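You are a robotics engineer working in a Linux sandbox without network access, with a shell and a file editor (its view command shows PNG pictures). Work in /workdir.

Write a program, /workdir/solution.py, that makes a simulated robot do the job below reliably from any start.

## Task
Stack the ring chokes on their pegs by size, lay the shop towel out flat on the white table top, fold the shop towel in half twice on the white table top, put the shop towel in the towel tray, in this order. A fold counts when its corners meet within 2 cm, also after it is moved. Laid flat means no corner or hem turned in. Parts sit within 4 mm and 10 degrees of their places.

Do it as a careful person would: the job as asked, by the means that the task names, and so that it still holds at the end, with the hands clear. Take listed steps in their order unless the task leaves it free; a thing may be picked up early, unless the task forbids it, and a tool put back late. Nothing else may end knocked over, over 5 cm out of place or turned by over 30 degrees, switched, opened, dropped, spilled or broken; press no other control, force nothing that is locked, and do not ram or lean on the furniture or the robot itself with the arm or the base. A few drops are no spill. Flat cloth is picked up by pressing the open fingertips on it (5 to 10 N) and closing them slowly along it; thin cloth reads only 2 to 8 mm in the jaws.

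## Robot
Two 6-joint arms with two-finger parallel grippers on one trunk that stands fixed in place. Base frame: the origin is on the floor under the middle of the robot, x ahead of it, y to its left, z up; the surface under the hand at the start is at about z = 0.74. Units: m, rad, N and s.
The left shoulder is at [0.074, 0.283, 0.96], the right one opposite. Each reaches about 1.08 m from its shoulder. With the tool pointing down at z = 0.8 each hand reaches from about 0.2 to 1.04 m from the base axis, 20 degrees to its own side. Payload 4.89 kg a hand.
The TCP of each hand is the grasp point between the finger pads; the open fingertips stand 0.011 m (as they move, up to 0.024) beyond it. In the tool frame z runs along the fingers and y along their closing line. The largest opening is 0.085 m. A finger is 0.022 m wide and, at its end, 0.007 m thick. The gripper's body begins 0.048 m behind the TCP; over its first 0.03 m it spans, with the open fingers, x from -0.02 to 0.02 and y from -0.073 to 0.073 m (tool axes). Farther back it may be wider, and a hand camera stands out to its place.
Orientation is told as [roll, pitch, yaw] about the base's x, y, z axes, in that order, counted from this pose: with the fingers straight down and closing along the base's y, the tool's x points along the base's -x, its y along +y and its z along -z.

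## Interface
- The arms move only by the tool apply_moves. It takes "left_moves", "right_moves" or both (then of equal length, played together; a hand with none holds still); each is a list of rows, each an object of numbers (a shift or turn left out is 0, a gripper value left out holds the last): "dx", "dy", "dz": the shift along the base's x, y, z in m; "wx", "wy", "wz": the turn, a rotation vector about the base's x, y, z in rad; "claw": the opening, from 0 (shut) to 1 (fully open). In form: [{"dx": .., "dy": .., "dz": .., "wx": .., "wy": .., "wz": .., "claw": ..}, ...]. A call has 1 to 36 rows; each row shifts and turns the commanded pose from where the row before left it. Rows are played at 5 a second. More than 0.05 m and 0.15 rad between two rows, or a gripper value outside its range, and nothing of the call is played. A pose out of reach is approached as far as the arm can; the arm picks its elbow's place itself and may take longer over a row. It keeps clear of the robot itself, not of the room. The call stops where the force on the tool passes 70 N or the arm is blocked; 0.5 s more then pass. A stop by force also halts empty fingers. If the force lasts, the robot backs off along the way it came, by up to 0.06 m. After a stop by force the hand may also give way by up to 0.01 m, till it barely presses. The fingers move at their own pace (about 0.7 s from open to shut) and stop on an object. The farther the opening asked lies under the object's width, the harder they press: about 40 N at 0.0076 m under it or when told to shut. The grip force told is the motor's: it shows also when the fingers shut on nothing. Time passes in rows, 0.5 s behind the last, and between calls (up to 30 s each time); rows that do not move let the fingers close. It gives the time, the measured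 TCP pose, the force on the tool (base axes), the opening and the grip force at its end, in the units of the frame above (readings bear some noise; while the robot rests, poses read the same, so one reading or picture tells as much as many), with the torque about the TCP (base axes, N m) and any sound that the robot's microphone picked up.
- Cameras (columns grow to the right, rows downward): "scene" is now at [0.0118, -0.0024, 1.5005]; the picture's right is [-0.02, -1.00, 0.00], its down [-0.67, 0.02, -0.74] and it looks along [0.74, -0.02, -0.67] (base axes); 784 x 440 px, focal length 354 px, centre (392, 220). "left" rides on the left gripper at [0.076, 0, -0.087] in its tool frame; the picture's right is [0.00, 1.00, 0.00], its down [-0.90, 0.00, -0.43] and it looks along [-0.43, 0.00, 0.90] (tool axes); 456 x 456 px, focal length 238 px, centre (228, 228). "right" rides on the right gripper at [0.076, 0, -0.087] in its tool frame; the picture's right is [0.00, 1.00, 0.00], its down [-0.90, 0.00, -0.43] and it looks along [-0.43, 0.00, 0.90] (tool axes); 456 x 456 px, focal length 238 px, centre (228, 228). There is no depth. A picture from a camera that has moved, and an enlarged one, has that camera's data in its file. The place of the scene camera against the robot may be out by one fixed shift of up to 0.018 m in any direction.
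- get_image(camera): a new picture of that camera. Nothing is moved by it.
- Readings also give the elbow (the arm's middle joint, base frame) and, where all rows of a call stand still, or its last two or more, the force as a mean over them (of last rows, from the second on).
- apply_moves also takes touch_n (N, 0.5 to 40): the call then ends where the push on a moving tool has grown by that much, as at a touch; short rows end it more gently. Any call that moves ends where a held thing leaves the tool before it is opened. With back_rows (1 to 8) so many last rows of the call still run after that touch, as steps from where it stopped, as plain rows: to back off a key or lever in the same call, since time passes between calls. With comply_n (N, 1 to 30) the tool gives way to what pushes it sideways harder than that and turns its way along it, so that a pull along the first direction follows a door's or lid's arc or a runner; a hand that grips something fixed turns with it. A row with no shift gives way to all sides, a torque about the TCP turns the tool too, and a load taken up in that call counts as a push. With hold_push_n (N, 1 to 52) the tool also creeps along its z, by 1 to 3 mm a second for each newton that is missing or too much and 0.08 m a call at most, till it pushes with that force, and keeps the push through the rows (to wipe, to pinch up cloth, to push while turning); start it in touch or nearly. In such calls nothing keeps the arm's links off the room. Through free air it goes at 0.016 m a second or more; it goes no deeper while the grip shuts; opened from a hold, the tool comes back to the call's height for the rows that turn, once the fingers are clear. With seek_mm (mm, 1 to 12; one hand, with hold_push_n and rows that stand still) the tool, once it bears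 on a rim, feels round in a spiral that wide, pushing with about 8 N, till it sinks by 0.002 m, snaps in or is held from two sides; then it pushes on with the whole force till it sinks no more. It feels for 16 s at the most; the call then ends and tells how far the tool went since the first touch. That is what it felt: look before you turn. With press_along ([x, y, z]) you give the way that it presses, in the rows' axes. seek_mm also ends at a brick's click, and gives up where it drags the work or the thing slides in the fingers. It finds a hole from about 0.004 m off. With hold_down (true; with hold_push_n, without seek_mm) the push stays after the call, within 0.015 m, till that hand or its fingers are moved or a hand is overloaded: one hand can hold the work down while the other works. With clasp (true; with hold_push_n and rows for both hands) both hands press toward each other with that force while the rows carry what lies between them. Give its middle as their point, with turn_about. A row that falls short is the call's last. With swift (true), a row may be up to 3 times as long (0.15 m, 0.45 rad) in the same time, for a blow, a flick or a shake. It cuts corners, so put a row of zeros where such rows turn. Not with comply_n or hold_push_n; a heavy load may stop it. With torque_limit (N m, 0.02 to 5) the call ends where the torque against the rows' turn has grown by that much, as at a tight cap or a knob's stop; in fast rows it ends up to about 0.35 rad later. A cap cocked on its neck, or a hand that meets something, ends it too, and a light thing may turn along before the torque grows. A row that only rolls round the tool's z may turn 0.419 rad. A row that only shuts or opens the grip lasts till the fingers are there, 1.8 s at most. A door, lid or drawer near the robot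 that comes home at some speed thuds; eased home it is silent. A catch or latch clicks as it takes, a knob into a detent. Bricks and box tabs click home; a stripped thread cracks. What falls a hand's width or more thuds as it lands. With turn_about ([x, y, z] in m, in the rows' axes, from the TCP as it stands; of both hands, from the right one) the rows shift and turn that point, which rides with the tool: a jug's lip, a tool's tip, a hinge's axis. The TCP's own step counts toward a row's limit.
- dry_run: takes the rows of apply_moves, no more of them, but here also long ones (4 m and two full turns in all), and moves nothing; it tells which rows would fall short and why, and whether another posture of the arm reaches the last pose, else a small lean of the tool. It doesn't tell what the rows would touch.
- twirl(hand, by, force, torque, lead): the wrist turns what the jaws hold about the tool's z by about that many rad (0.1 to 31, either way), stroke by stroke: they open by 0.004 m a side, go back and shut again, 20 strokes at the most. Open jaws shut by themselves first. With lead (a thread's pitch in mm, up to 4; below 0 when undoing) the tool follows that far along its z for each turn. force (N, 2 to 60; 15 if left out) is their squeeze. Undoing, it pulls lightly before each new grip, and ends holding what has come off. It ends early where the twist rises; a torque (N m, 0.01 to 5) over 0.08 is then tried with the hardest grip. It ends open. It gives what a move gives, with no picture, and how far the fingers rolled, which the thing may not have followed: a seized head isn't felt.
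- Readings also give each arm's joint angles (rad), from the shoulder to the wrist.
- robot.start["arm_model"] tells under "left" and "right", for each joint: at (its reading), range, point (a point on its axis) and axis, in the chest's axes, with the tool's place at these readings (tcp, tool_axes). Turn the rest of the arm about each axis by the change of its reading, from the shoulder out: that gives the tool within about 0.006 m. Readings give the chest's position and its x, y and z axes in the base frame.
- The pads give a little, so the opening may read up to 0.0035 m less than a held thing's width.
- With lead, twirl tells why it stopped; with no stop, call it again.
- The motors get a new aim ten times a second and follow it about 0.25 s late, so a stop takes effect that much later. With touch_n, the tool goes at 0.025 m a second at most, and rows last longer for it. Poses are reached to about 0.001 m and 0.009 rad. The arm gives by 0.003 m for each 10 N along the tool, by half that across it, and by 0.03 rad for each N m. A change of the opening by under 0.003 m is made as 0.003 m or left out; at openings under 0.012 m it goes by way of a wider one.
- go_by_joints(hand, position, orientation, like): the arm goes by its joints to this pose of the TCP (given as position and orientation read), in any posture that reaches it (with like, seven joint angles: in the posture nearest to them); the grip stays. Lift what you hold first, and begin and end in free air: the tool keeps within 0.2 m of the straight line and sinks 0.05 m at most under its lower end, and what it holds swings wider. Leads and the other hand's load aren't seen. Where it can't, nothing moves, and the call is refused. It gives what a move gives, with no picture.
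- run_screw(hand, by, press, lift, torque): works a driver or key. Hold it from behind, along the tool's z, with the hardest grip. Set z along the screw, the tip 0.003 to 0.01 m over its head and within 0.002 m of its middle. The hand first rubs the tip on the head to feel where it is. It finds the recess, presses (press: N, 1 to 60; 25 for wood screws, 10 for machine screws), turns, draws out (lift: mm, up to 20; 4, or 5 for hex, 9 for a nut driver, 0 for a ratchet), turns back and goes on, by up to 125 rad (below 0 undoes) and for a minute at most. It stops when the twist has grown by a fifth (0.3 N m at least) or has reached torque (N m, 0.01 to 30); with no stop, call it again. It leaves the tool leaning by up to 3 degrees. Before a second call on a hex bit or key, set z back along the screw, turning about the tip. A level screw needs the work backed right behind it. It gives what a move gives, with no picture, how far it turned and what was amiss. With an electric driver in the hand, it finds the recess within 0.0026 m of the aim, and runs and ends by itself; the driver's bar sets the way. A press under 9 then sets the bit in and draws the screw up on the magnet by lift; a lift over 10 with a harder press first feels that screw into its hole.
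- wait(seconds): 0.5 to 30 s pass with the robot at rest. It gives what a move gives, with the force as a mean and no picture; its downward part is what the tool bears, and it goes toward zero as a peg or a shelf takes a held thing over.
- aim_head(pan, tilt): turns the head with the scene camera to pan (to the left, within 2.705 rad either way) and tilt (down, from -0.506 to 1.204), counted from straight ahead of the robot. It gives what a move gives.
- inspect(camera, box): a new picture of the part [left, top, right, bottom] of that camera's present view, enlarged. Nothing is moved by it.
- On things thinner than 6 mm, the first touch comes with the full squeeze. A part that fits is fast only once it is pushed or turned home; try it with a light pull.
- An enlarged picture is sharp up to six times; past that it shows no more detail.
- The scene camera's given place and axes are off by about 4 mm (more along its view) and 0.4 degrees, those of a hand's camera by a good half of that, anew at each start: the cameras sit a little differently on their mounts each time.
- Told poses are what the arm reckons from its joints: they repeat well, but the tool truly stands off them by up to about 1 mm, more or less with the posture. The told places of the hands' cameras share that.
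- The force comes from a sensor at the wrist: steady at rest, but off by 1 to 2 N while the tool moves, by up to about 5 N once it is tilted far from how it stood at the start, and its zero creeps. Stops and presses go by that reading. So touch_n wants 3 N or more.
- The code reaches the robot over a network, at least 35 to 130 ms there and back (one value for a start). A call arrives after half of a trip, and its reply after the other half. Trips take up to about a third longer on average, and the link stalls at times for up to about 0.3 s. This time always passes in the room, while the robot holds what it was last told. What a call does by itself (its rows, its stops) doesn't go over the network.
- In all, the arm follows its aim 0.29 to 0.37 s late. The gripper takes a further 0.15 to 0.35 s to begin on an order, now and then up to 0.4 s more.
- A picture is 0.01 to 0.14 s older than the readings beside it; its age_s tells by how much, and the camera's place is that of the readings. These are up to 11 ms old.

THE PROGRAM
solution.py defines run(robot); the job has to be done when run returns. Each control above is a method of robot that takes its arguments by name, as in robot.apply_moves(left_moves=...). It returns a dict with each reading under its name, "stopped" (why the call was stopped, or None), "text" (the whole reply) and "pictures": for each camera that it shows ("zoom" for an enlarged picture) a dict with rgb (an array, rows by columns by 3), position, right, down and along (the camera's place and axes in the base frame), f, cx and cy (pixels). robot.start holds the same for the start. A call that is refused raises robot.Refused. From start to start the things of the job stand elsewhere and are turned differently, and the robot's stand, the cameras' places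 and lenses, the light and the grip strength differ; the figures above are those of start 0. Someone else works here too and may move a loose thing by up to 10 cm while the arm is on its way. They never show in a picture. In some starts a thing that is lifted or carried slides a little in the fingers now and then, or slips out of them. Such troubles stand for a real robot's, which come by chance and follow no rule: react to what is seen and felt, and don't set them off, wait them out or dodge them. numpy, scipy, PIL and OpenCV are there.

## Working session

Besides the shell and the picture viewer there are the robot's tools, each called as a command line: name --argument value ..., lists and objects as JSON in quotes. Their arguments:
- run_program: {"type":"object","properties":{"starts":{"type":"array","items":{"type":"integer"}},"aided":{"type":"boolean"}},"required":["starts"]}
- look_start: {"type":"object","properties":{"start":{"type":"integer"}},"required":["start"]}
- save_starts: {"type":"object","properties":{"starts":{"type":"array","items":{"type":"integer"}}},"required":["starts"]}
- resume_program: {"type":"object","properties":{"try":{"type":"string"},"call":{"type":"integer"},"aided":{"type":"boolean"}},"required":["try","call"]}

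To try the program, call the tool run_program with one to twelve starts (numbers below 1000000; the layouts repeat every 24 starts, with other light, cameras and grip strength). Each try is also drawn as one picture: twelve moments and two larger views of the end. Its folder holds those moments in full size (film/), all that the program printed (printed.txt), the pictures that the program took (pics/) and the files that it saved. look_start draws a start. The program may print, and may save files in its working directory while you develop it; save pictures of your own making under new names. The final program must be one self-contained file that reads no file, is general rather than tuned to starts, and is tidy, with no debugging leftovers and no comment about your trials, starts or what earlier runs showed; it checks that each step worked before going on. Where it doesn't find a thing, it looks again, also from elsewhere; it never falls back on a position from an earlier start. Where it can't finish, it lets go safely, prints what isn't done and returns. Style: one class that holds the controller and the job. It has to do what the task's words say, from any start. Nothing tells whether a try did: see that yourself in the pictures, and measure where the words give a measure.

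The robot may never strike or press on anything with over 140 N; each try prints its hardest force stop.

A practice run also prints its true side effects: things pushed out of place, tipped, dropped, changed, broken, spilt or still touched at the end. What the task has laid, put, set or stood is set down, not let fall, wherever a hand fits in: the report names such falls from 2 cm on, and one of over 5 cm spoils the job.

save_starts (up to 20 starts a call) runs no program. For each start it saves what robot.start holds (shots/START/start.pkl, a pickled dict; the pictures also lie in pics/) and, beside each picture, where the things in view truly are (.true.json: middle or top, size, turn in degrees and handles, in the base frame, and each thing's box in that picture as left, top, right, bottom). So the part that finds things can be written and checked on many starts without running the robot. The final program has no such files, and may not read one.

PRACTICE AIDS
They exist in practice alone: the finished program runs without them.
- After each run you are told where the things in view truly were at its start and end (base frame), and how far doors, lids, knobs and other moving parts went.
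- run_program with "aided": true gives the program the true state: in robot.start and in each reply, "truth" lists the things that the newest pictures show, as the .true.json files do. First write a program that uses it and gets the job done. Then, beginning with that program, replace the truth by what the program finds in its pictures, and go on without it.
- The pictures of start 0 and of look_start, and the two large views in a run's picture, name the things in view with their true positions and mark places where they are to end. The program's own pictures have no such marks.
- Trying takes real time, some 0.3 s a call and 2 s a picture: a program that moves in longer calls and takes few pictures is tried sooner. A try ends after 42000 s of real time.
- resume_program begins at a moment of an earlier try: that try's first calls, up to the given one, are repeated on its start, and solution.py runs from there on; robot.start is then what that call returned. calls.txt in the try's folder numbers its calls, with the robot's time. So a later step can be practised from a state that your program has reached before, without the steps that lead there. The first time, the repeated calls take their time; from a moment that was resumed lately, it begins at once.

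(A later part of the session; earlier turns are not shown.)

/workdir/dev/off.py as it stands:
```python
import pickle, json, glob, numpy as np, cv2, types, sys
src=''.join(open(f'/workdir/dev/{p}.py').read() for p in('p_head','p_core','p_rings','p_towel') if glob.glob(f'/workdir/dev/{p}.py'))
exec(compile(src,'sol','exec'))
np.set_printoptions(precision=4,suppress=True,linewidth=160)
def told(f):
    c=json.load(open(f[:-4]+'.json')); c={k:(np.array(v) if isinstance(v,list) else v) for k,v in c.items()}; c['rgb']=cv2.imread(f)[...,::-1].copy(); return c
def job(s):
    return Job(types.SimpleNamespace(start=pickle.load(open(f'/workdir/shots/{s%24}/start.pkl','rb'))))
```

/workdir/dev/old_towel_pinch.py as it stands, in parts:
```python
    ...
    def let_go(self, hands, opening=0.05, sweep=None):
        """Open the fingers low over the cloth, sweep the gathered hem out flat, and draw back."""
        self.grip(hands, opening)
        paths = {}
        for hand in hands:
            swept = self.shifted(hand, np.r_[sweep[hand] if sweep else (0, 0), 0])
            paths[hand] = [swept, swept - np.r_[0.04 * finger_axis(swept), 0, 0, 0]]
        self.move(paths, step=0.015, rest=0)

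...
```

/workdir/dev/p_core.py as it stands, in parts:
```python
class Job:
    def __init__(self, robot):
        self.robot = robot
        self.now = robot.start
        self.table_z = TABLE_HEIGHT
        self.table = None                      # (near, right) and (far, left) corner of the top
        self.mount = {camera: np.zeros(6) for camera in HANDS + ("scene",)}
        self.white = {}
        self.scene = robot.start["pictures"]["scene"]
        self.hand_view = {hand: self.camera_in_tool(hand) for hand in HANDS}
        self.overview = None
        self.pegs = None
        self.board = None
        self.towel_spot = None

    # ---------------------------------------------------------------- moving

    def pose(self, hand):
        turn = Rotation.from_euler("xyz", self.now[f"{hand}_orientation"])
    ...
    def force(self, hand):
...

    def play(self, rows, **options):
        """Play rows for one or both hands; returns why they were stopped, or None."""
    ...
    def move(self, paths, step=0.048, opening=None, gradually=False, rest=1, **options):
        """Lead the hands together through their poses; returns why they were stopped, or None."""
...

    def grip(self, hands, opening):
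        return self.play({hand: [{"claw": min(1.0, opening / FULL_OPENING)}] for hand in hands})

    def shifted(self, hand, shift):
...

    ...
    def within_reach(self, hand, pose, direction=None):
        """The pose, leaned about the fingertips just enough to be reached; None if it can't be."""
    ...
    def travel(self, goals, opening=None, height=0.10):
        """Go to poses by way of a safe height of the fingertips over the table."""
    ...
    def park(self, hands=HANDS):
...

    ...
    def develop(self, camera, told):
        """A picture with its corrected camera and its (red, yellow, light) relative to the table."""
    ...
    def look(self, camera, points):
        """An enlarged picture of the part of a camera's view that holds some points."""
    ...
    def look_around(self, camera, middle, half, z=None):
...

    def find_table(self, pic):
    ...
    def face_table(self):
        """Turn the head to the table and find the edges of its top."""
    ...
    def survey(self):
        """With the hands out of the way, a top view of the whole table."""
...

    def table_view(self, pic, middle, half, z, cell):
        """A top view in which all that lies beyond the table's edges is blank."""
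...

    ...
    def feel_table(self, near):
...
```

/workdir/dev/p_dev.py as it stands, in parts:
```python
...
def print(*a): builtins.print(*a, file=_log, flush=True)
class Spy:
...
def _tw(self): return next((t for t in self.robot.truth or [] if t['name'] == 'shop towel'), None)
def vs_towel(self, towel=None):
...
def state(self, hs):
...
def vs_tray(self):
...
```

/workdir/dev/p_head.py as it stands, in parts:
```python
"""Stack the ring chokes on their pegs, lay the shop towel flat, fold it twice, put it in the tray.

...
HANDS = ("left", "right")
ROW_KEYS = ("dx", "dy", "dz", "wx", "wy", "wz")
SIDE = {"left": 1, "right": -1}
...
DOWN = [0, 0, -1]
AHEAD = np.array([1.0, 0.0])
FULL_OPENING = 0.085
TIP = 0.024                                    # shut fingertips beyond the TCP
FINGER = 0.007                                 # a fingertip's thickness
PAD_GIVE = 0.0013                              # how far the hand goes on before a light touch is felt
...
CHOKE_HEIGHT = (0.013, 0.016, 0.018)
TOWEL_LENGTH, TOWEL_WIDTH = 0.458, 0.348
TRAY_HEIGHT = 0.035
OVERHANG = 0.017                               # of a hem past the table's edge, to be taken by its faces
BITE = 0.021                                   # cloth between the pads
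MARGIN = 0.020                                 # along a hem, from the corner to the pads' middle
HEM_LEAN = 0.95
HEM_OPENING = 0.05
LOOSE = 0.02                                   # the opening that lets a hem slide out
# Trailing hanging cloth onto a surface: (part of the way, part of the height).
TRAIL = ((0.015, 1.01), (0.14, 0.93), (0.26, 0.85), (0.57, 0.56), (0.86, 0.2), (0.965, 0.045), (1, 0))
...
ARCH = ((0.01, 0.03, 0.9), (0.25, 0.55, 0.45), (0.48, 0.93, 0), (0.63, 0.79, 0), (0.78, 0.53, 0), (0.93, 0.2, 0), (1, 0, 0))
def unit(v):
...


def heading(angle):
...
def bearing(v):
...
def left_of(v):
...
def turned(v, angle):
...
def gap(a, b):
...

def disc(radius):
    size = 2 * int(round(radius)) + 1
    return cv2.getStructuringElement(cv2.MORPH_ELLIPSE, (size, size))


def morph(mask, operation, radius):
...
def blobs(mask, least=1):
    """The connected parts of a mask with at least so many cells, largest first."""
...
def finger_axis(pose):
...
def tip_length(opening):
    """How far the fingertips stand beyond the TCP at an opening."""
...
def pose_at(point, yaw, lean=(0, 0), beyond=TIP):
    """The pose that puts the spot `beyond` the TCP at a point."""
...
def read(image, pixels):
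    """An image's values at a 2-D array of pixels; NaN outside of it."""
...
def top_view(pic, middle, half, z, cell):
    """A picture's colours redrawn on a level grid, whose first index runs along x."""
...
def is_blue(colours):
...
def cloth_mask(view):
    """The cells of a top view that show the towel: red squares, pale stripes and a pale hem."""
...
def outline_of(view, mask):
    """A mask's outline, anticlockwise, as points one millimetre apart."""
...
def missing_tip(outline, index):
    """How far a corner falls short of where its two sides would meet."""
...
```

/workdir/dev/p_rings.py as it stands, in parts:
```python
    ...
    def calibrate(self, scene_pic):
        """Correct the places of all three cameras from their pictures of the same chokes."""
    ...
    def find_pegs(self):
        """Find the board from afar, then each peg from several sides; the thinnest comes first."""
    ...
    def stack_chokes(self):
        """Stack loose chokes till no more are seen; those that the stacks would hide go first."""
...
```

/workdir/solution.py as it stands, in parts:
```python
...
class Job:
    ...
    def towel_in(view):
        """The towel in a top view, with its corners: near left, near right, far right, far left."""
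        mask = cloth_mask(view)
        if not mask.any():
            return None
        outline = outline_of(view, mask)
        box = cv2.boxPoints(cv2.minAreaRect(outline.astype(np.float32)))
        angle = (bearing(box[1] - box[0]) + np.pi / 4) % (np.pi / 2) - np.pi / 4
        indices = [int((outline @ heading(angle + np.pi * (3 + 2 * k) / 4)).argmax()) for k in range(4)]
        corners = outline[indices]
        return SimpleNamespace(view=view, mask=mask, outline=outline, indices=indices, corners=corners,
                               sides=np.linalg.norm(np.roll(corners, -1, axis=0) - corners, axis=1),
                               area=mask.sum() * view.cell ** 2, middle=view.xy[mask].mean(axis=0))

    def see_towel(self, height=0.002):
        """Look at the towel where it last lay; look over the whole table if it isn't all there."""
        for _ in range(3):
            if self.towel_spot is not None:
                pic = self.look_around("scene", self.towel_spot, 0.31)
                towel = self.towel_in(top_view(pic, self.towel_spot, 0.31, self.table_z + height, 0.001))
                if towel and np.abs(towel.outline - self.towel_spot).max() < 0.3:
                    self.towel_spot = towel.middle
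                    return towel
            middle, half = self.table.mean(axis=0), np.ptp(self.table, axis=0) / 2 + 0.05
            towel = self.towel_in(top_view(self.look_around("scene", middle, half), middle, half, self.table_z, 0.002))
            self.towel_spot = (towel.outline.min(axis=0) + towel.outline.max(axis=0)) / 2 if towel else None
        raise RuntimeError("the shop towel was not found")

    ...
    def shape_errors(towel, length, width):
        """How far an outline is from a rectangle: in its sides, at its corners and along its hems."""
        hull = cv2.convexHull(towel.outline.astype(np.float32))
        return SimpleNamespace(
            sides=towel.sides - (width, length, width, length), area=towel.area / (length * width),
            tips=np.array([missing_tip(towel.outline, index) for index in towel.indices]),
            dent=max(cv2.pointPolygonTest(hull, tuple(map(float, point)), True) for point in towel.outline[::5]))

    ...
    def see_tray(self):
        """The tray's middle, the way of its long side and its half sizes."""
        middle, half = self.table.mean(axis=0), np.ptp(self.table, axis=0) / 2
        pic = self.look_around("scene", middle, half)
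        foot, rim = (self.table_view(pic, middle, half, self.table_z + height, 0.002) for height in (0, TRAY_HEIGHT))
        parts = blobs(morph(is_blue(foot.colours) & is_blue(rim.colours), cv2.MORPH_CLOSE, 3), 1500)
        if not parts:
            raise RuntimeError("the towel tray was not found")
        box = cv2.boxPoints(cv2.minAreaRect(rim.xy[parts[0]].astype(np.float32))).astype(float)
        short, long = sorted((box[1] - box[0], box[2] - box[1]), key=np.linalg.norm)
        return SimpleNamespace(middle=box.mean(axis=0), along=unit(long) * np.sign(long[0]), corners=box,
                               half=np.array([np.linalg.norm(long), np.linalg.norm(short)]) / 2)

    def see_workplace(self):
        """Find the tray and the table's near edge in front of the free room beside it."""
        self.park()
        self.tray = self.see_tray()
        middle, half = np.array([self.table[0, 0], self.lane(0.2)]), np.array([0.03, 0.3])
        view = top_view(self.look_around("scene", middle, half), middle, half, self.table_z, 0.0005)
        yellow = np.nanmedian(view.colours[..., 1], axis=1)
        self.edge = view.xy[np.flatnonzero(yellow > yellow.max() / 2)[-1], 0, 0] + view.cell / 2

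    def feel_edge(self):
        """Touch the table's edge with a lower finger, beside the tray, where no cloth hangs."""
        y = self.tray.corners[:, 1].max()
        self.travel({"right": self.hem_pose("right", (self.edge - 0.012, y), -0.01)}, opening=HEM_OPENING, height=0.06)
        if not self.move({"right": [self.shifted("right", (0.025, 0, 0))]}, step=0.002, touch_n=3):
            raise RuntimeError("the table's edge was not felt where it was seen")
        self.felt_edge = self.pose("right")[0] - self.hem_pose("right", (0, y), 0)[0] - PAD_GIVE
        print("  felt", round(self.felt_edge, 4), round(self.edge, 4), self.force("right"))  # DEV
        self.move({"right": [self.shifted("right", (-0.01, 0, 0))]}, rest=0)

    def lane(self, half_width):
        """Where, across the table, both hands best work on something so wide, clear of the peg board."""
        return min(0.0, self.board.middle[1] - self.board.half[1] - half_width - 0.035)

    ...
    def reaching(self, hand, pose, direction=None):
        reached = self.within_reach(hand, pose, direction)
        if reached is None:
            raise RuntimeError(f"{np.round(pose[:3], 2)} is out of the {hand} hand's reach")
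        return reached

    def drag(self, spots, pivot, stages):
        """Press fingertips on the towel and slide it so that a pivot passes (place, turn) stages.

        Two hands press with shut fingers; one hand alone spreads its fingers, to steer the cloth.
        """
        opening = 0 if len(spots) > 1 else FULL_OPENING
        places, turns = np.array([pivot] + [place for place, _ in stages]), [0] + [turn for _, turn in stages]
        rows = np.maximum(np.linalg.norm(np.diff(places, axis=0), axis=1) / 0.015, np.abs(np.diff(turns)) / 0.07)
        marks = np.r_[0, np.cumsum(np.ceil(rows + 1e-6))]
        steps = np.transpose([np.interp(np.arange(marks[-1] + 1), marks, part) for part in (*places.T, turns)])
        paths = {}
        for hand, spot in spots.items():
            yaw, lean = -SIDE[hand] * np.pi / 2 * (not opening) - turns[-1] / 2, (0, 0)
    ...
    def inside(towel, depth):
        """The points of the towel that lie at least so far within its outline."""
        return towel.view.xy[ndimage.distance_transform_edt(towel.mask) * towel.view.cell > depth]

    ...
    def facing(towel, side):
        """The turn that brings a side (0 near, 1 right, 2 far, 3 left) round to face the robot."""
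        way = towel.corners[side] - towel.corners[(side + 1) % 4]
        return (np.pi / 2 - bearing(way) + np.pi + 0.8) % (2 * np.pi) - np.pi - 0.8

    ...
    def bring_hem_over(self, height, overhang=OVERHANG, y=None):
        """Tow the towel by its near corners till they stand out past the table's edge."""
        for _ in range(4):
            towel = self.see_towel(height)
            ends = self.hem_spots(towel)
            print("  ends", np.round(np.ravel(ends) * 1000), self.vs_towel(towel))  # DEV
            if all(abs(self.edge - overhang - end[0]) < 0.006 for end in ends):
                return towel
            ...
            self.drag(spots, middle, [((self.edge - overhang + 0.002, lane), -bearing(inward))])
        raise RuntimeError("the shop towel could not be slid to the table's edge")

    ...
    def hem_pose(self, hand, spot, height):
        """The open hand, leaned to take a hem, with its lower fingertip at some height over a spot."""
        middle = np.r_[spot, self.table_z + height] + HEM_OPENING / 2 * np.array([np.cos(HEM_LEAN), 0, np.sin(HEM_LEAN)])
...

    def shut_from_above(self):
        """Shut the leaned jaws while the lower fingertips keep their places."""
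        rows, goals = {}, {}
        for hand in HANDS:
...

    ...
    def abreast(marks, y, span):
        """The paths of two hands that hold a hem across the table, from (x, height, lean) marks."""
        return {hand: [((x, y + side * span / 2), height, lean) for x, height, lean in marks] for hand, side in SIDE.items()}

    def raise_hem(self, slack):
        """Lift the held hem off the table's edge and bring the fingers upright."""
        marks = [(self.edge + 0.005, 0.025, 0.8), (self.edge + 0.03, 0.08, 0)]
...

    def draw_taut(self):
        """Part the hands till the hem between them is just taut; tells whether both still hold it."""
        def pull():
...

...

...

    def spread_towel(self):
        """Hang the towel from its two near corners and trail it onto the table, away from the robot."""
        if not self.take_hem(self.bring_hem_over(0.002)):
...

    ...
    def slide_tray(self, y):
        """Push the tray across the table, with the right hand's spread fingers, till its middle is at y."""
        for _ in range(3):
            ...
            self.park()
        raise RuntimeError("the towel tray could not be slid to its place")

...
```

```bash
cd /workdir && cp dev/p_towel.py dev/old_towel_q3.py && python3 - <<'E'
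import re
s=open('dev/p_head.py').read()
s=s.replace('''TOWEL_LENGTH, TOWEL_WIDTH = 0.458, 0.348
''','''TOWEL_LENGTH, TOWEL_WIDTH = 0.459, 0.351
LAYER = 0.002                                  # the cloth's thickness as it lies
''')
s=s.replace('''OVERHANG = 0.017                               # of a hem past the table's edge, to be taken by its faces
BITE = 0.021                                   # cloth between the pads
''','''# By the number of layers: how far a hem is slid past the table's edge, and what it reads in the jaws.
OVERHANG = {1: 0.017, 2: 0.017, 4: 0.032}
HEM_READING = {1: (0.0003, 0.0028), 2: (0.0022, 0.0041), 4: (0.003, 0.009)}
BITE = 0.021                                   # cloth between the pads
HOVER = 0.021                                  # the fingertips' height as they let go of a hem
FLAP = 0.0265                                  # how far the hem then lands beyond them
''')
s=s.replace('''LOOSE = 0.02                                   # the opening that lets a hem slide out
''','')
s=s.replace('''def disc(radius):''','''def nearest(points, point):
    return points[np.linalg.norm(points - point, axis=1).argmin()]


def disc(radius):''')
s=s.replace('''        self.towel_spot = None
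''','''        self.towel_spot = None
        self.tray = None
        self.edge = None                       # the x of the table's near edge, as it is seen
        self.felt_edge = None                  # and as it is felt
''')
open('dev/p_head.py','w').write(s)
s=open('dev/p_core.py').read()
s=s.replace('''    def grip(self, hands, opening):''','''    def follow(self, paths, **options):
        """Like move, but it goes on where the robot reports that cloth has left a hand."""
        hand = next(iter(paths))
        for _ in range(4):
            leg = np.vstack([self.pose(hand), paths[hand]])
            stopped = self.move(paths, **options)
            if "left the tool" not in (stopped or ""):
                break
            leg = (leg - self.pose(hand)) * (1, 1, 1, 0.1, 0, 0)
            away = np.linalg.norm(leg, axis=1)
            done = (away[:-1] + away[1:] - np.linalg.norm(np.diff(leg, axis=0), axis=1)).argmin()
            paths = {name: path[done:] for name, path in paths.items()}
        return stopped

    def grip(self, hands, opening):''')
open('dev/p_core.py','w').write(s)
E
cat > dev/p_towel.py <<'E'

    # ---------------------------------------------------------------- seeing the towel

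    @staticmethod
    def towel_in(view):
        """The towel in a top view, with its corners: near left, near right, far right, far left."""
        mask = cloth_mask(view)
        if not mask.any():
            return None
        outline = outline_of(view, mask)
        box = cv2.boxPoints(cv2.minAreaRect(outline.astype(np.float32)))
        angle = (bearing(box[1] - box[0]) + np.pi / 4) % (np.pi / 2) - np.pi / 4
        indices = [int((outline @ heading(angle + np.pi * (3 + 2 * k) / 4)).argmax()) for k in range(4)]
        corners = outline[indices]
        return SimpleNamespace(view=view, mask=mask, outline=outline, indices=indices, corners=corners,
                               sides=np.linalg.norm(np.roll(corners, -1, axis=0) - corners, axis=1),
                               area=mask.sum() * view.cell ** 2, middle=view.xy[mask].mean(axis=0))

    def see_towel(self, layers=1):
        """Look at the towel where it last lay; look over the whole table if it isn't all there."""
        for _ in range(3):
            if self.towel_spot is not None:
                pic = self.look_around("scene", self.towel_spot, 0.31)
                towel = self.towel_in(top_view(pic, self.towel_spot, 0.31, self.table_z + LAYER * min(layers, 3), 0.001))
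                if towel and np.abs(towel.outline - self.towel_spot).max() < 0.3:
                    self.towel_spot = towel.middle
                    return towel
            middle, half = self.table.mean(axis=0), np.ptp(self.table, axis=0) / 2 + 0.05
            towel = self.towel_in(top_view(self.look_around("scene", middle, half), middle, half, self.table_z, 0.002))
            self.towel_spot = (towel.outline.min(axis=0) + towel.outline.max(axis=0)) / 2 if towel else None
        raise RuntimeError("the shop towel was not found")

    @staticmethod
    def shape_errors(towel, length, width):
        """How far an outline is from a rectangle: in its sides, at its corners and along its hems."""
        hull = cv2.convexHull(towel.outline.astype(np.float32))
        return SimpleNamespace(
            sides=towel.sides - (width, length, width, length), area=towel.area / (length * width),
            tips=np.array([missing_tip(towel.outline, index) for index in towel.indices]),
            dent=max(cv2.pointPolygonTest(hull, tuple(map(float, point)), True) for point in towel.outline[::5]))

    def lies_flat(self, towel):
        errors = self.shape_errors(towel, TOWEL_LENGTH, TOWEL_WIDTH)
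        print("  shape", np.round(errors.sides * 1000), round(errors.area, 3), np.round(errors.tips * 1000), round(errors.dent * 1000), self.vs_towel(towel))  # DEV
        return (-0.014 < errors.sides.min() and errors.sides.max() < 0.025 and errors.area > 0.97
                and errors.tips.max() < 0.01 and errors.dent < 0.025)

    def lies_folded(self, towel, length, width):
        errors = self.shape_errors(towel, length, width)
        print("  folded", np.round(errors.sides * 1000), round(errors.area, 3), np.round(errors.tips * 1000), round(errors.dent * 1000), self.state([]), self.vs_towel())  # DEV
        return -0.03 < errors.sides.min() and errors.sides.max() < 0.05 and 0.9 < errors.area < 1.35

    def see_tray(self):
        """The tray's middle, the way of its long side and its half sizes."""
        middle, half = self.table.mean(axis=0), np.ptp(self.table, axis=0) / 2
        for _ in range(2):
            pic = self.look_around("scene", middle, half)
            foot, rim = (self.table_view(pic, middle, half, self.table_z + height, 0.002) for height in (0, TRAY_HEIGHT))
            parts = blobs(morph(is_blue(foot.colours) & is_blue(rim.colours), cv2.MORPH_CLOSE, 3), 500)
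            if parts:
                box = cv2.boxPoints(cv2.minAreaRect(rim.xy[np.any(parts, axis=0)].astype(np.float32))).astype(float)
                short, long = sorted((box[1] - box[0], box[2] - box[1]), key=np.linalg.norm)
                return SimpleNamespace(middle=box.mean(axis=0), along=unit(long) * np.sign(long[0]), corners=box,
                                       half=np.array([np.linalg.norm(long), np.linalg.norm(short)]) / 2)
            self.face_table()
        raise RuntimeError("the towel tray was not found")

    def see_workplace(self):
        """Find the tray and the table's near edge in front of the free room beside it."""
        self.park()
        self.tray = self.see_tray()
        middle, half = np.array([self.table[0, 0], self.lane(0.2)]), np.array([0.03, 0.3])
        view = top_view(self.look_around("scene", middle, half), middle, half, self.table_z, 0.0005)
        yellow = np.nanmedian(view.colours[..., 1], axis=1)
        self.edge = view.xy[np.flatnonzero(yellow > yellow.max() / 2)[-1], 0, 0] + view.cell / 2

    def feel_edge(self):
        """Touch the table's edge with a lower finger, beside the tray, where no cloth hangs."""
        y = self.tray.corners[:, 1].max()
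        self.travel({"right": self.hem_pose("right", (self.edge - 0.012, y), -0.01)}, opening=HEM_OPENING, height=0.06)
        if not self.move({"right": [self.shifted("right", (0.025, 0, 0))]}, step=0.002, touch_n=3):
            raise RuntimeError("the table's edge was not felt where it was seen")
        self.felt_edge = self.pose("right")[0] - self.hem_pose("right", (0, y), 0)[0] - PAD_GIVE
        print("  felt", round(self.felt_edge, 4), round(self.edge, 4), self.force("right"))  # DEV
        self.move({"right": [self.shifted("right", (-0.01, 0, 0))]}, rest=0)
        self.park()

    def lane(self, half_width):
        """Where, across the table, both hands best work on something so wide, clear of the peg board."""
        return min(0.0, self.board.middle[1] - self.board.half[1] - half_width - 0.035)

    # ---------------------------------------------------------------- sliding cloth

    def reaching(self, hand, pose, direction=None):
        reached = self.within_reach(hand, pose, direction)
        if reached is None:
            raise RuntimeError(f"{np.round(pose[:3], 2)} is out of the {hand} hand's reach")
        return reached

    def drag(self, spots, pivot, stages):
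        """Press fingertips on the towel and slide it so that a pivot passes (place, turn) stages.

        Two hands press with shut fingers; one hand alone spreads its fingers, to steer the cloth.
        """
        opening = 0 if len(spots) > 1 else FULL_OPENING
        places, turns = np.array([pivot] + [place for place, _ in stages]), [0] + [turn for _, turn in stages]
        rows = np.maximum(np.linalg.norm(np.diff(places, axis=0), axis=1) / 0.015, np.abs(np.diff(turns)) / 0.07)
        marks = np.r_[0, np.cumsum(np.ceil(rows + 1e-6))]
        steps = np.transpose([np.interp(np.arange(marks[-1] + 1), marks, part) for part in (*places.T, turns)])
        paths = {}
        for hand, spot in spots.items():
            yaw, lean = -SIDE[hand] * np.pi / 2 * (not opening) - turns[-1] / 2, (0, 0)
            tips = [(np.r_[step[:2] + turned(spot - pivot, step[2]), self.table_z + 0.005], yaw + step[2]) for step in steps]
            for tip in tips:
                lean = self.reaching(hand, pose_at(*tip, lean))[4:]
            paths[hand] = np.array([pose_at(*tip, lean, tip_length(max(opening, 0.013))) for tip in tips])
        self.park([hand for hand in HANDS if hand not in spots])
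        self.travel({hand: self.reaching(hand, path[0] + (0, 0, 0.03, 0, 0, 0)) for hand, path in paths.items()},
                    opening=opening, height=0.07)
        self.follow({hand: path[:1] for hand, path in paths.items()}, step=0.01, rest=0)
        press = dict(hold_push_n=5, press_along=DOWN)
        self.play({hand: [{}] * 6 for hand in spots}, **press)
        print("  press", self.state(spots), [round(self.force(h)[2], 1) for h in spots])  # DEV
        for hand, path in paths.items():
            path[:, 2] = self.pose(hand)[2]
        self.follow(paths, rest=2, **press)
        print("  slid", self.state(spots), self.now["stopped"])  # DEV
        self.follow({hand: [self.reaching(hand, self.shifted(hand, (0, 0, 0.03)))] for hand in spots}, step=0.015, rest=0)
        self.park()

    @staticmethod
    def inside(towel, depth):
        """The points of the towel that lie at least so far within its outline."""
        depths = ndimage.distance_transform_edt(towel.mask) * towel.view.cell
        return towel.view.xy[depths > min(depth, depths.max() / 2)]

    @staticmethod
    def facing(towel, side):
        """The turn that brings a side (0 near, 1 right, 2 far, 3 left) round to face the robot."""
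        way = towel.corners[side] - towel.corners[(side + 1) % 4]
        return (np.pi / 2 - bearing(way) + np.pi + 0.8) % (2 * np.pi) - np.pi - 0.8

    def turn_towel(self, towel, depth):
        """Turn the towel's right side to the robot, with the hands pressed on it near two opposite corners."""
        middle, inner, turn = towel.corners.mean(axis=0), self.inside(towel, depth), self.facing(towel, 1)
        radius = np.linalg.norm(towel.outline - middle, axis=1).max()
        room = np.array([self.edge + radius + 0.015, self.lane(radius - 0.025)])
        after = np.array([turned(corner - middle, turn) for corner in towel.corners])
        goal = (self.edge - after[:, 0].min() + 0.015, self.lane(after[:, 1].max()) - 0.015)
        spots = {hand: nearest(inner, corner) for hand, corner in zip(HANDS, towel.corners[::2])}
        self.drag(spots, middle, [(room, 0), (room, 0.6 * turn), (goal, turn)])

    def draw_back(self, towel):
        """Pull an overhanging towel back on the table by its far side; pushed, cloth would only buckle."""
        inner = self.inside(towel, 0.025)
        spots = {hand: nearest(inner, np.minimum(corner, (self.edge + 0.38, np.inf)))
                 for hand, corner in zip(HANDS, towel.corners[:1:-1])}
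        shift = np.clip(self.edge + 0.015 - towel.outline[:, 0].min(), 0.015, 0.08)
        print("  draw back", round(shift, 3))  # DEV
        self.drag(spots, towel.middle, [(towel.middle + shift * AHEAD, 0)])

    @staticmethod
    def hem_spots(towel, layers):
        """Where the left and the right hand take the near hem. A crease stands up, so it seems farther."""
        hem = np.roll(towel.outline, -towel.indices[0], axis=0)[:(towel.indices[1] - towel.indices[0]) % len(towel.outline)]
        way = unit(towel.corners[1] - towel.corners[0])
        spots = np.array([hem[np.argsort(np.abs(hem @ way - mark))[:12]].mean(axis=0)
                          for mark in towel.corners[:2] @ way + (MARGIN, -MARGIN)])
        spots[0, 0] -= 0.005 * (layers == 2)
        return spots

    def bring_hem_over(self, layers):
        """Tow the towel by its near corners till they stand out past the table's edge."""
        goal = self.edge - OVERHANG[layers]
        for _ in range(6):
            towel = self.see_towel(layers)
            ends = self.hem_spots(towel, layers)
            print("  ends", np.round(np.ravel(ends) * 1000), self.vs_towel())  # DEV
            if ends[:, 0].min() < goal - (0.007 if layers == 1 else 0.012):
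                self.draw_back(towel)
                continue
            if ends[:, 0].max() < goal + 0.006:
                return towel
            inward = -left_of(unit(ends[0] - ends[1]))
            inner = self.inside(towel, 0.016)
            inner = inner[(inner - ends[0]) @ inward > OVERHANG[layers] + 0.014]
            spots = {hand: nearest(inner, end + 0.035 * inward) for hand, end in zip(HANDS, ends)}
            middle, lane = ends.mean(axis=0), self.lane(gap(*ends) / 2 + MARGIN)
            y = np.clip(middle[1], lane - 0.03, lane) if layers == 1 and middle[0] > self.edge else middle[1]
            xs = np.minimum(ends[:, 0], goal + 0.002)
            self.drag(spots, middle, [((xs.mean(), y), -bearing(inward) - (xs[0] - xs[1]) / gap(*ends))])
        raise RuntimeError("the shop towel could not be slid to the table's edge")

    # ---------------------------------------------------------------- holding cloth

    def holds_cloth(self):
        return all(0.0003 < self.opening(hand) < 0.02 for hand in HANDS)

    def hem_pose(self, hand, spot, height):
        """The open hand, leaned to take a hem, with its lower fingertip at some height over a spot."""
        middle = np.r_[spot, self.table_z + height] + HEM_OPENING / 2 * np.array([np.cos(HEM_LEAN), 0, np.sin(HEM_LEAN)])
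        return pose_at(middle, -SIDE[hand] * np.pi / 2, (HEM_LEAN, 0), tip_length(HEM_OPENING))

    def shut_from_above(self):
        """Shut the leaned jaws while the lower fingertips keep their places."""
        rows, goals = {}, {}
        for hand in HANDS:
            before = self.opening(hand)
            shift = (-before / 2 * np.array([np.cos(HEM_LEAN), 0, np.sin(HEM_LEAN)])
                     - finger_axis(self.pose(hand)) * (TIP - tip_length(before)))
            goals[hand] = [self.shifted(hand, shift)]
            rows[hand] = [dict(zip(ROW_KEYS, map(float, shift / 6)), claw=float(width / FULL_OPENING))
                          for width in np.linspace(before, 0, 7)[1:]]
        if self.play(rows):
            self.move(goals, step=0.01)
        self.grip(HANDS, 0)

    def take_hem(self, layers, reading=None):
        """Slide the near hem over the table's edge, lift it on the lower fingers and shut the upper ones on it."""
        def poses(*marks):
            return {hand: [self.hem_pose(hand, (self.felt_edge + x, spot[1]), height) for x, height in marks]
                    for hand, spot in zip(HANDS, self.hem_spots(towel, layers))}

        thinnest, thickest = reading or HEM_READING[layers]
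        for _ in range(4):
            towel = self.bring_hem_over(layers)
            self.travel({hand: path[0] for hand, path in poses((-0.04, -0.03)).items()}, opening=HEM_OPENING, height=0.06)
            if not self.move(poses((-0.005, -0.03), (-0.004, 0.005), (0.003, 0.008)), step=0.008):
                self.shut_from_above()
                self.peek("take")  # DEV
                if all(thinnest < self.opening(hand) < thickest for hand in HANDS):
                    return towel
            self.grip(HANDS, HEM_OPENING / 2)
            self.move({hand: [self.shifted(hand, (-0.04, 0, 0.01))] for hand in HANDS}, step=0.01, rest=0)
            self.park()
            self.draw_back(self.see_towel(layers))
            thinnest, thickest = 0.9 * thinnest, 1.1 * thickest
        raise RuntimeError("the shop towel could not be taken by its hem")

    def lead(self, paths, step=0.03, rest=1):
        """Lead the fingertips through (spot, height, lean) marks; tells whether both hands still hold the cloth."""
        poses = {}
        for hand, marks in paths.items():
            yaw = -SIDE[hand] * np.pi / 2
            poses[hand] = np.array([self.reaching(hand, pose_at(np.r_[spot, self.table_z + height], yaw, (lean, 0)), AHEAD)
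                                    for spot, height, lean in marks])
            poses[hand][:, 2] += FINGER * np.sin(poses[hand][:, 4])
        if self.follow(poses, step=step, rest=rest):
            raise RuntimeError("a hand was stopped while it carried the shop towel")
        return self.holds_cloth()

    def let_go(self, way=1):
        """Open the jaws away from the robot or towards it, so that the hem tips over that way."""
        opened, clear = {}, {}
        for hand in HANDS:
            pose, tip = self.pose(hand), self.tip(hand)
            tip = tip + HEM_OPENING / 2 * np.array([way * np.cos(pose[4]), 0, np.sin(pose[4])])
            opened[hand] = [self.reaching(hand, pose_at(tip, pose[3], pose[4:]), AHEAD)]
            clear[hand] = [self.reaching(hand, opened[hand][0] + (way * 0.005, 0, 0.05, 0, 0, 0), AHEAD)]
        self.move(opened, step=0.005, opening=HEM_OPENING, gradually=True)
        self.follow(clear, step=0.012, opening=HEM_OPENING, rest=0)
        self.park()

    # ---------------------------------------------------------------- laying the towel flat

    def span(self):
        return gap(self.tip("left")[:2], self.tip("right")[:2])

    @staticmethod
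    def abreast(marks, y, span):
        """The paths of two hands that hold a hem across the table, from (x, height, lean) marks."""
        return {hand: [((x, y + side * span / 2), height, lean) for x, height, lean in marks] for hand, side in SIDE.items()}

    def raise_hem(self, slack):
        """Lift the held hem off the table's edge and bring the fingers upright."""
        marks = [(self.edge + 0.005, 0.025, 0.8), (self.edge + 0.03, 0.08, 0)]
        return self.lead(self.abreast(marks, (self.tip("left") + self.tip("right"))[1] / 2, self.span() - slack))

    def lay_back(self):
        """Lower a hem that one hand has lost, where it was taken."""
        print("  lay back", self.state(HANDS))  # DEV
        self.lead({hand: [((self.edge + 0.035, self.tip(hand)[1]), HOVER, 0.4)] for hand in HANDS})
        self.let_go(-1)

    def draw_taut(self):
        """Part the hands till the hem between them is just taut; tells whether both still hold it."""
        def pull():
            self.play({hand: [{}] * 3 for hand in HANDS})
            return (self.force("right") - self.force("left")) @ across / 2

        def part(distance, **options):
            self.move({hand: [self.shifted(hand, side * distance / 2 * across)] for hand, side in SIDE.items()},
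                      step=0.0025, rest=0, **options)

        across = np.r_[unit((self.tip("left") - self.tip("right"))[:2]), 0]
        slack = np.clip(pull(), -1, 1)
        for _ in range(6):
            part(TOWEL_LENGTH + 0.02 - self.span(), touch_n=3)
            tension = pull() - slack
            print("  taut", round(self.span(), 4), round(tension, 1), round(slack, 1))  # DEV
            if tension > 1.2 or not self.holds_cloth() or self.span() > TOWEL_LENGTH + 0.015:
                break
        part(-np.clip(0.006 * np.log(max(tension, 1.5) / 1.5), 0, 0.02))
        return self.holds_cloth()

    def spread_towel(self):
        """Hang the towel from its two near corners and trail it onto the table, away from the robot."""
        self.take_hem(1, reading=(0.0003, 0.02))
        if not (self.raise_hem(0.005) and self.draw_taut()):
            return self.lay_back()
        span, y = self.span(), self.lane(self.span() / 2 + MARGIN)
        drop = (TOWEL_LENGTH if span < TOWEL_WIDTH else TOWEL_WIDTH) - BITE
        start, end = self.edge - 0.05, self.edge + drop + (0.004 if span < TOWEL_WIDTH else 0.04)
        self.lead(self.abreast([(self.edge + 0.04, drop + 0.04, 0), (start, drop + 0.04, 0)], y, span), step=0.04, rest=3)
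        marks = [(start + part * drop, max(height * drop + 0.012, HOVER), 0) for part, height in TRAIL]
        self.lead(self.abreast(marks + [(end, HOVER, 0)], y, span))
        self.peek("laid")  # DEV
        self.let_go()

    def lay_flat(self):
        """Spread and turn the towel till it is seen to lie flat on the top, its long sides pointing away."""
        for _ in range(14):
            towel = self.see_towel()
            across, along = towel.sides[::2].mean(), towel.sides[1::2].mean()
            drawn_out = (towel.area > 0.8 * TOWEL_LENGTH * TOWEL_WIDTH
                         and along > (TOWEL_WIDTH if across > along else TOWEL_LENGTH) - 0.02)
            if self.lies_flat(towel):
                if towel.outline[:, 0].min() > self.edge + 0.002:
                    return
                self.draw_back(towel)
            elif drawn_out and (across > along or across < TOWEL_WIDTH - 0.015):
                self.turn_towel(towel, 0.025)
            else:
                self.spread_towel()
        raise RuntimeError("the shop towel could not be spread")

    # ---------------------------------------------------------------- folding

    def fold_ends(self, towel, layers, starts):
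        """Where the hands let go of the near hem, so that it lands on the far one."""
        corners, hem = towel.corners, self.hem_spots(towel, layers) + (self.felt_edge - self.edge, 0)
        if layers == 1:
            way = unit(unit(corners[3] - corners[1]) + unit(corners[2] - corners[0]))
            middle = hem.mean(axis=0) @ way + (towel.sides[1::2].mean() + TOWEL_LENGTH) / 4
        else:
            way = unit(corners[2] - corners[1])
            middle = hem[1] @ way + (towel.sides[1] + TOWEL_WIDTH) / 4 + 0.002
        return starts + np.outer(2 * middle - (hem + starts) @ way - FLAP, way)

    def fold(self, layers):
        """Lay the near corners on the far ones, or back again if a hand loses its corner on the way."""
        towel = self.take_hem(layers)
        starts = np.array([self.tip(hand)[:2] for hand in HANDS])
        ends = self.fold_ends(towel, layers, starts)
        span = gap(*starts) + 0.004
        starts, ends = (pair.mean(axis=0) + np.outer((0.5, -0.5), span * unit(pair[0] - pair[1])) for pair in (starts, ends))
        print("  plan", np.round(np.r_[ends.ravel(), towel.corners.ravel(), self.felt_edge - self.edge] * 1000))  # DEV
        paths = {hand: [(start + part * (end - start), max(rise * gap(start, end) / 2 + 0.012, HOVER + LAYER * layers), lean)
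                        for part, rise, lean in ARCH]
                 for hand, start, end in zip(HANDS, starts, ends)}
        if not self.lead(paths):
            self.lead({hand: marks[:0:-1] for hand, marks in paths.items()})
            return self.lay_back()
        self.peek("over", True)  # DEV
        self.let_go()

    def fold_once(self):
        self.fold(1)
        return self.lies_folded(self.see_towel(2), TOWEL_LENGTH / 2, TOWEL_WIDTH)

    def fold_again(self):
        """Turn the folded towel's side to the robot and fold it across."""
        self.turn_towel(self.see_towel(2), 0.035)
        for _ in range(3):
            if not self.lies_folded(self.see_towel(2), TOWEL_WIDTH, TOWEL_LENGTH / 2):
                break
            self.fold(2)
        return self.lies_folded(self.see_towel(4), TOWEL_WIDTH / 2, TOWEL_LENGTH / 2)

    # ---------------------------------------------------------------- filling the tray

    def slide_tray(self, y):
        """Push the tray across the table, with the right hand's spread fingers, till its middle is at y."""
        for _ in range(4):
            tray = self.see_tray()
            shift = y - tray.middle[1]
            print("  tray", np.round(np.r_[tray.middle, tray.half, bearing(tray.along)] * 1000), self.vs_tray())  # DEV
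            if abs(shift) < 0.015:
                return tray
            way = np.sign(shift) * left_of(tray.along)
            touch = tray.middle - way * (tray.half[1] + 0.011)
            start, end, clear = (pose_at(np.r_[spot, self.table_z + 0.018], bearing(left_of(tray.along)), beyond=tip_length(FULL_OPENING))
                                 for spot in (touch - 0.015 * way, touch + (0, shift), touch + (0, shift) - 0.01 * way))
            self.travel({"right": start + (0, 0, 0.03, 0, 0, 0)}, opening=FULL_OPENING, height=0.07)
            self.move({"right": [start, end, clear]}, step=0.012, rest=0)
            self.park()
        raise RuntimeError("the towel tray could not be slid to its place")

    def trail_into(self, tray):
        """Take the folded towel by its spine and trail it into the tray, towards the robot."""
        packet = self.take_hem(4)
        y, span = (self.tip("left") + self.tip("right"))[1] / 2, self.span() + 0.003
        drop, far = packet.sides[1] - BITE, tray.middle[0] + tray.half[0] - 0.035
        if not (self.raise_hem(-0.003) and self.lead(self.abreast([(self.edge + 0.1, drop + 0.065, 0)], y, span), rest=0)):
            self.lead(self.abreast([(self.edge + 0.03 + drop, drop, 0)], y, span))
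            return self.lay_back()
        y += tray.middle[1] - (packet.outline[:, 1].min() + packet.outline[:, 1].max()) / 2
        self.lead(self.abreast([(far, drop + 0.06, 0.55)], y, span), step=0.02, rest=4)
        self.peek("hang")  # DEV
        marks = [(far - part * drop, max(height * drop + 0.016, HOVER), 0.55 - 0.15 * part) for part, height in TRAIL]
        self.lead(self.abreast(marks, y, span), step=0.012)
        self.peek("in", True)  # DEV
        self.let_go(-1)

    def lies_in_tray(self):
        packet, tray = self.see_towel(4), self.see_tray()
        spots = (packet.outline - tray.middle) @ np.transpose([tray.along, left_of(tray.along)])
        print("  within", np.round((np.abs(spots).max(axis=0) - tray.half) * 1000))  # DEV
        return (np.abs(spots) < tray.half + 0.015).all()

    def put_in_tray(self):
        """Both hands don't reach the tray where it stands, so it is slid near, filled and slid back."""
        self.tray = self.see_tray()
        try:
            for _ in range(3):
                packet = self.see_towel(4)
                if not self.lies_folded(packet, TOWEL_WIDTH / 2, TOWEL_LENGTH / 2):
                    break
                middle, turn = packet.corners.mean(axis=0), self.facing(packet, 0)
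                goal = np.array([self.edge + 0.11, self.lane(0) + 0.07])
                self.drag({"right": middle}, middle, [(middle, turn), (goal, turn)])
                self.trail_into(self.slide_tray(goal[1] - TOWEL_LENGTH / 4 - 0.04 - self.tray.half[1]))
                if self.lies_in_tray():
                    return self.lies_folded(self.see_towel(4), TOWEL_WIDTH / 2, TOWEL_LENGTH / 2)
            return False
        finally:
            self.release()
            self.slide_tray(self.tray.middle[1])
E
cat > dev/p_main.py <<'E'

    # ---------------------------------------------------------------- the job

    def release(self):
        """Lower what the hands may hold till it touches, let go of it and draw the hands back."""
        holding = [hand for hand in HANDS if self.opening(hand) > 0.0003 and self.now[f"{hand}_grasp_force"] > 5]
        if holding:
            self.travel({hand: self.reaching(hand, pose_at(np.r_[np.maximum(self.tip(hand)[:2], self.table[0] + 0.1), self.table_z + 0.1],
                                                           self.pose(hand)[3])) for hand in holding})
            self.move({hand: [self.shifted(hand, (0, 0, -0.1))] for hand in holding}, step=0.005, touch_n=4)
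            for hand in holding:
                self.grip([hand], self.opening(hand) + 0.015)
        self.park()

    def prepare(self):
        """Find the table, feel its height, correct the cameras and find the pegs."""
        self.face_table()
        self.survey()
        self.feel_table(self.table[0] + (0.13, 0.7 * np.ptp(self.table[:, 1])))
        self.calibrate(self.survey())
        table = self.find_table(self.develop("scene", self.scene))
        self.table = self.table if table is None else table
        self.find_pegs()

    def work(self):
        undone = ["stack the ring chokes", "lay the shop towel flat", "fold it twice", "put it in the towel tray"]
        try:
            self.prepare()
            self.stack_chokes()
            del undone[0]
            self.mark("RINGS")  # DEV
            self.see_workplace()
            self.feel_edge()
            for _ in range(3):
                self.lay_flat()
                self.mark("FLAT")  # DEV
                undone = undone[-2:]
                if self.fold_once() and self.fold_again():
                    break
            else:
                raise RuntimeError("the folds did not hold")
            del undone[0]
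            self.mark("FOLDED")  # DEV
            if not self.put_in_tray():
                raise RuntimeError("the shop towel does not lie folded in the tray")
            print("The job is done.")
        except (RuntimeError, self.robot.Refused) as trouble:
            print(f"Stopped, as {trouble}. Not done: {', '.join(undone)}.")
            try:
                self.release()
            except (RuntimeError, self.robot.Refused) as trouble:
                print(f"The hands could not be drawn back, as {trouble}.")


def run(robot):
    Job(robot).work()
E
cat >> dev/p_dev.py <<'E'
import pickle
def peek(self, tag, hands=False):
    if hands:
        for h in HANDS: self.look(h, self.tip(h) + 0.06 * np.array([[1, 0, 1], [-1, 0, -0.5], [1, 0, -0.5], [-1, 0, 1]]))
    self.look_around('scene', (0.8, -0.08), 0.28, 0.76); print(' ', tag, self.state(HANDS), self.vs_towel())
def mark(self, tag):
    print(tag, self.state([]), round(time.time() - _T0), self.vs_towel())
    pickle.dump({k: v for k, v in self.__dict__.items() if k not in ('robot', 'overview', 'now')} | {'start': {k: self.robot.start[k] for k in ('arm_model', 'chest position')}}, open('state.pkl', 'wb'))
Job.peek = peek; Job.mark = mark; _T0 = time.time()
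def run(robot):
    job = Job(Spy(robot)); job.work()
    job.look_around('scene', (0.8, -0.45), 0.25); job.mark('END'); print(_tw(job))
    builtins.print(open('log.txt').read().split('\n')[-4][:200])
E
cat dev/t10.py; cat dev/mock.py
```

```text
from mock import *
j=mkjob(); j.park(); j.tray=TRAY; j.edge=j.felt_edge=.59; j.robot.n=0; j.P=dict(passes=3); j.vs_tray=lambda:''
def seq(*T):
    T=list(T); j.see_towel=lambda *a:fake(T.pop(0))
seq(rect(.64,.96,-.25,0),rect(.64,.96,-.25,0),rect(.573,.89,-.25,0),rect(.69,1.04,-.33,.1),rect(.65,1.08,-.25,.1),rect(.573,1.0,-.25,.1),rect(.6,1.058,-.25,.1)); print('F'); t=j.lay_flat()
seq(rect(.6,1.058,-.25,.1),rect(.573,1.031,-.25,.1)); print('fold1'); j.fold(1)
t=fake(rect(.80,1.031,-.25,.1)); print('turn'); j.turn_towel(t,j.facing(t,1),.035)
seq(rect(.64,.99,-.19,.04),rect(.573,.923,-.13,.1)); print('fold2'); j.fold(2)
m=np.array([.84,-.03]); j.drag({'right':m},m,[(m,np.pi),(np.array([.7,.07]),np.pi)])
def tray(y): return SimpleNamespace(middle=np.array([.795,y]),along=np.array([1.,0]),half=np.array([.155,.135]))
TT=[tray(-.535),tray(-.215),tray(-.215),tray(-.535)]; j.see_tray=lambda:TT.pop(0)
seq(rect(.61,.79,-.045,.185),rect(.573,.753,-.045,.185)); print('tray'); j.put_in_tray(np.array([.7,.07])); j.slide_tray(-.535)
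print(j.now['t'])
# kinematic mock to shake out exceptions and signs
from off import *
import builtins
class Mock:
    class Refused(Exception): pass
    def __init__(s, n=0):
        s.start = pickle.load(open(f'/workdir/shots/{n}/start.pkl','rb')); s.st = {k:v for k,v in s.start.items() if k not in('pictures','arm_model')}; s.n=0; s.truth=None; s.verbose=True
    def apply_moves(s, **k):
        s.n+=1; st=dict(s.st); st['stopped']=None; st['text']=''
        L=[len(k[h+'_moves']) for h in HANDS if h+'_moves' in k]; assert len(set(L))==1 and 1<=L[0]<=36, L
        for h in HANDS:
            for r in k.get(h+'_moves',[]):
                d=np.array([r.get(a,0) for a in ROW_KEYS]); assert np.linalg.norm(d[:3])<=.05 and np.linalg.norm(d[3:])<=.15,d
                st[h+'_position']=np.array(st[h+'_position'])+d[:3]
                st[h+'_orientation']=(Rotation.from_rotvec(d[3:])*Rotation.from_euler('xyz',st[h+'_orientation'])).as_euler('xyz')
                if 'claw' in r: assert 0<=r['claw']<=1; st[h+'_gripper_width']=max(.002,r['claw']*.085)
        sp=gap(st['left_position'][:2],st['right_position'][:2]); T=3.0*(sp>.3)*(sp<.5)
        st['left_force']=[0,-T,0]; st['right_force']=[0,T,0]
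        st['t']+=L[0]*.2+.6; s.st=st; return st
def fake(corners):
    cell=.001; mid=np.mean(corners,axis=0); steps=np.arange(-310,311)*cell
    xy=np.stack(np.meshgrid(steps,steps,indexing='ij'),-1)+mid
    m=np.zeros(xy.shape[:2],np.uint8); cv2.fillPoly(m,[np.round((np.array(corners)-xy[0,0])/cell)[:,::-1].astype(np.int32)],1)
    col=np.zeros(xy.shape[:2]+(3,),np.float32); col[m>0]=(.6,.02,0)
    return Job.towel_in(SimpleNamespace(xy=xy,cell=cell,colours=col))
def rect(x0,x1,y0,y1): return [(x0,y1),(x0,y0),(x1,y0),(x1,y1)]
def mkjob(n=0):
    j=Job(Mock(n)); j.P={}; j.table=np.array([[.6,-.77],[1.18,.51]])
    j.board=SimpleNamespace(middle=np.array([.92,.235]),across=np.array([1.,0]),half=np.array([.04,.1]))
    j.vs_towel=j.vs_points=lambda *a:''
    j.state=lambda hs:' '.join(f"{h[0]}:{np.round(j.tip(h)*1000).astype(int).tolist()} yaw{j.pose(h)[3]:.2f} lean{np.round(j.pose(h)[4:],2)}" for h in hs)
    j.look_around=lambda *a,**k:None
    mv=j.move
    def move(paths,**k):
        r=mv(paths,**k)
        if j.robot.verbose: print('     >',j.state(paths))
        return r
    j.move=move
    return j
TRAY=SimpleNamespace(middle=np.array([.795,-.535]),along=np.array([1.,0]),corners=np.array(rect(.64,.95,-.67,-.40)),half=np.array([.155,.135]))
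```

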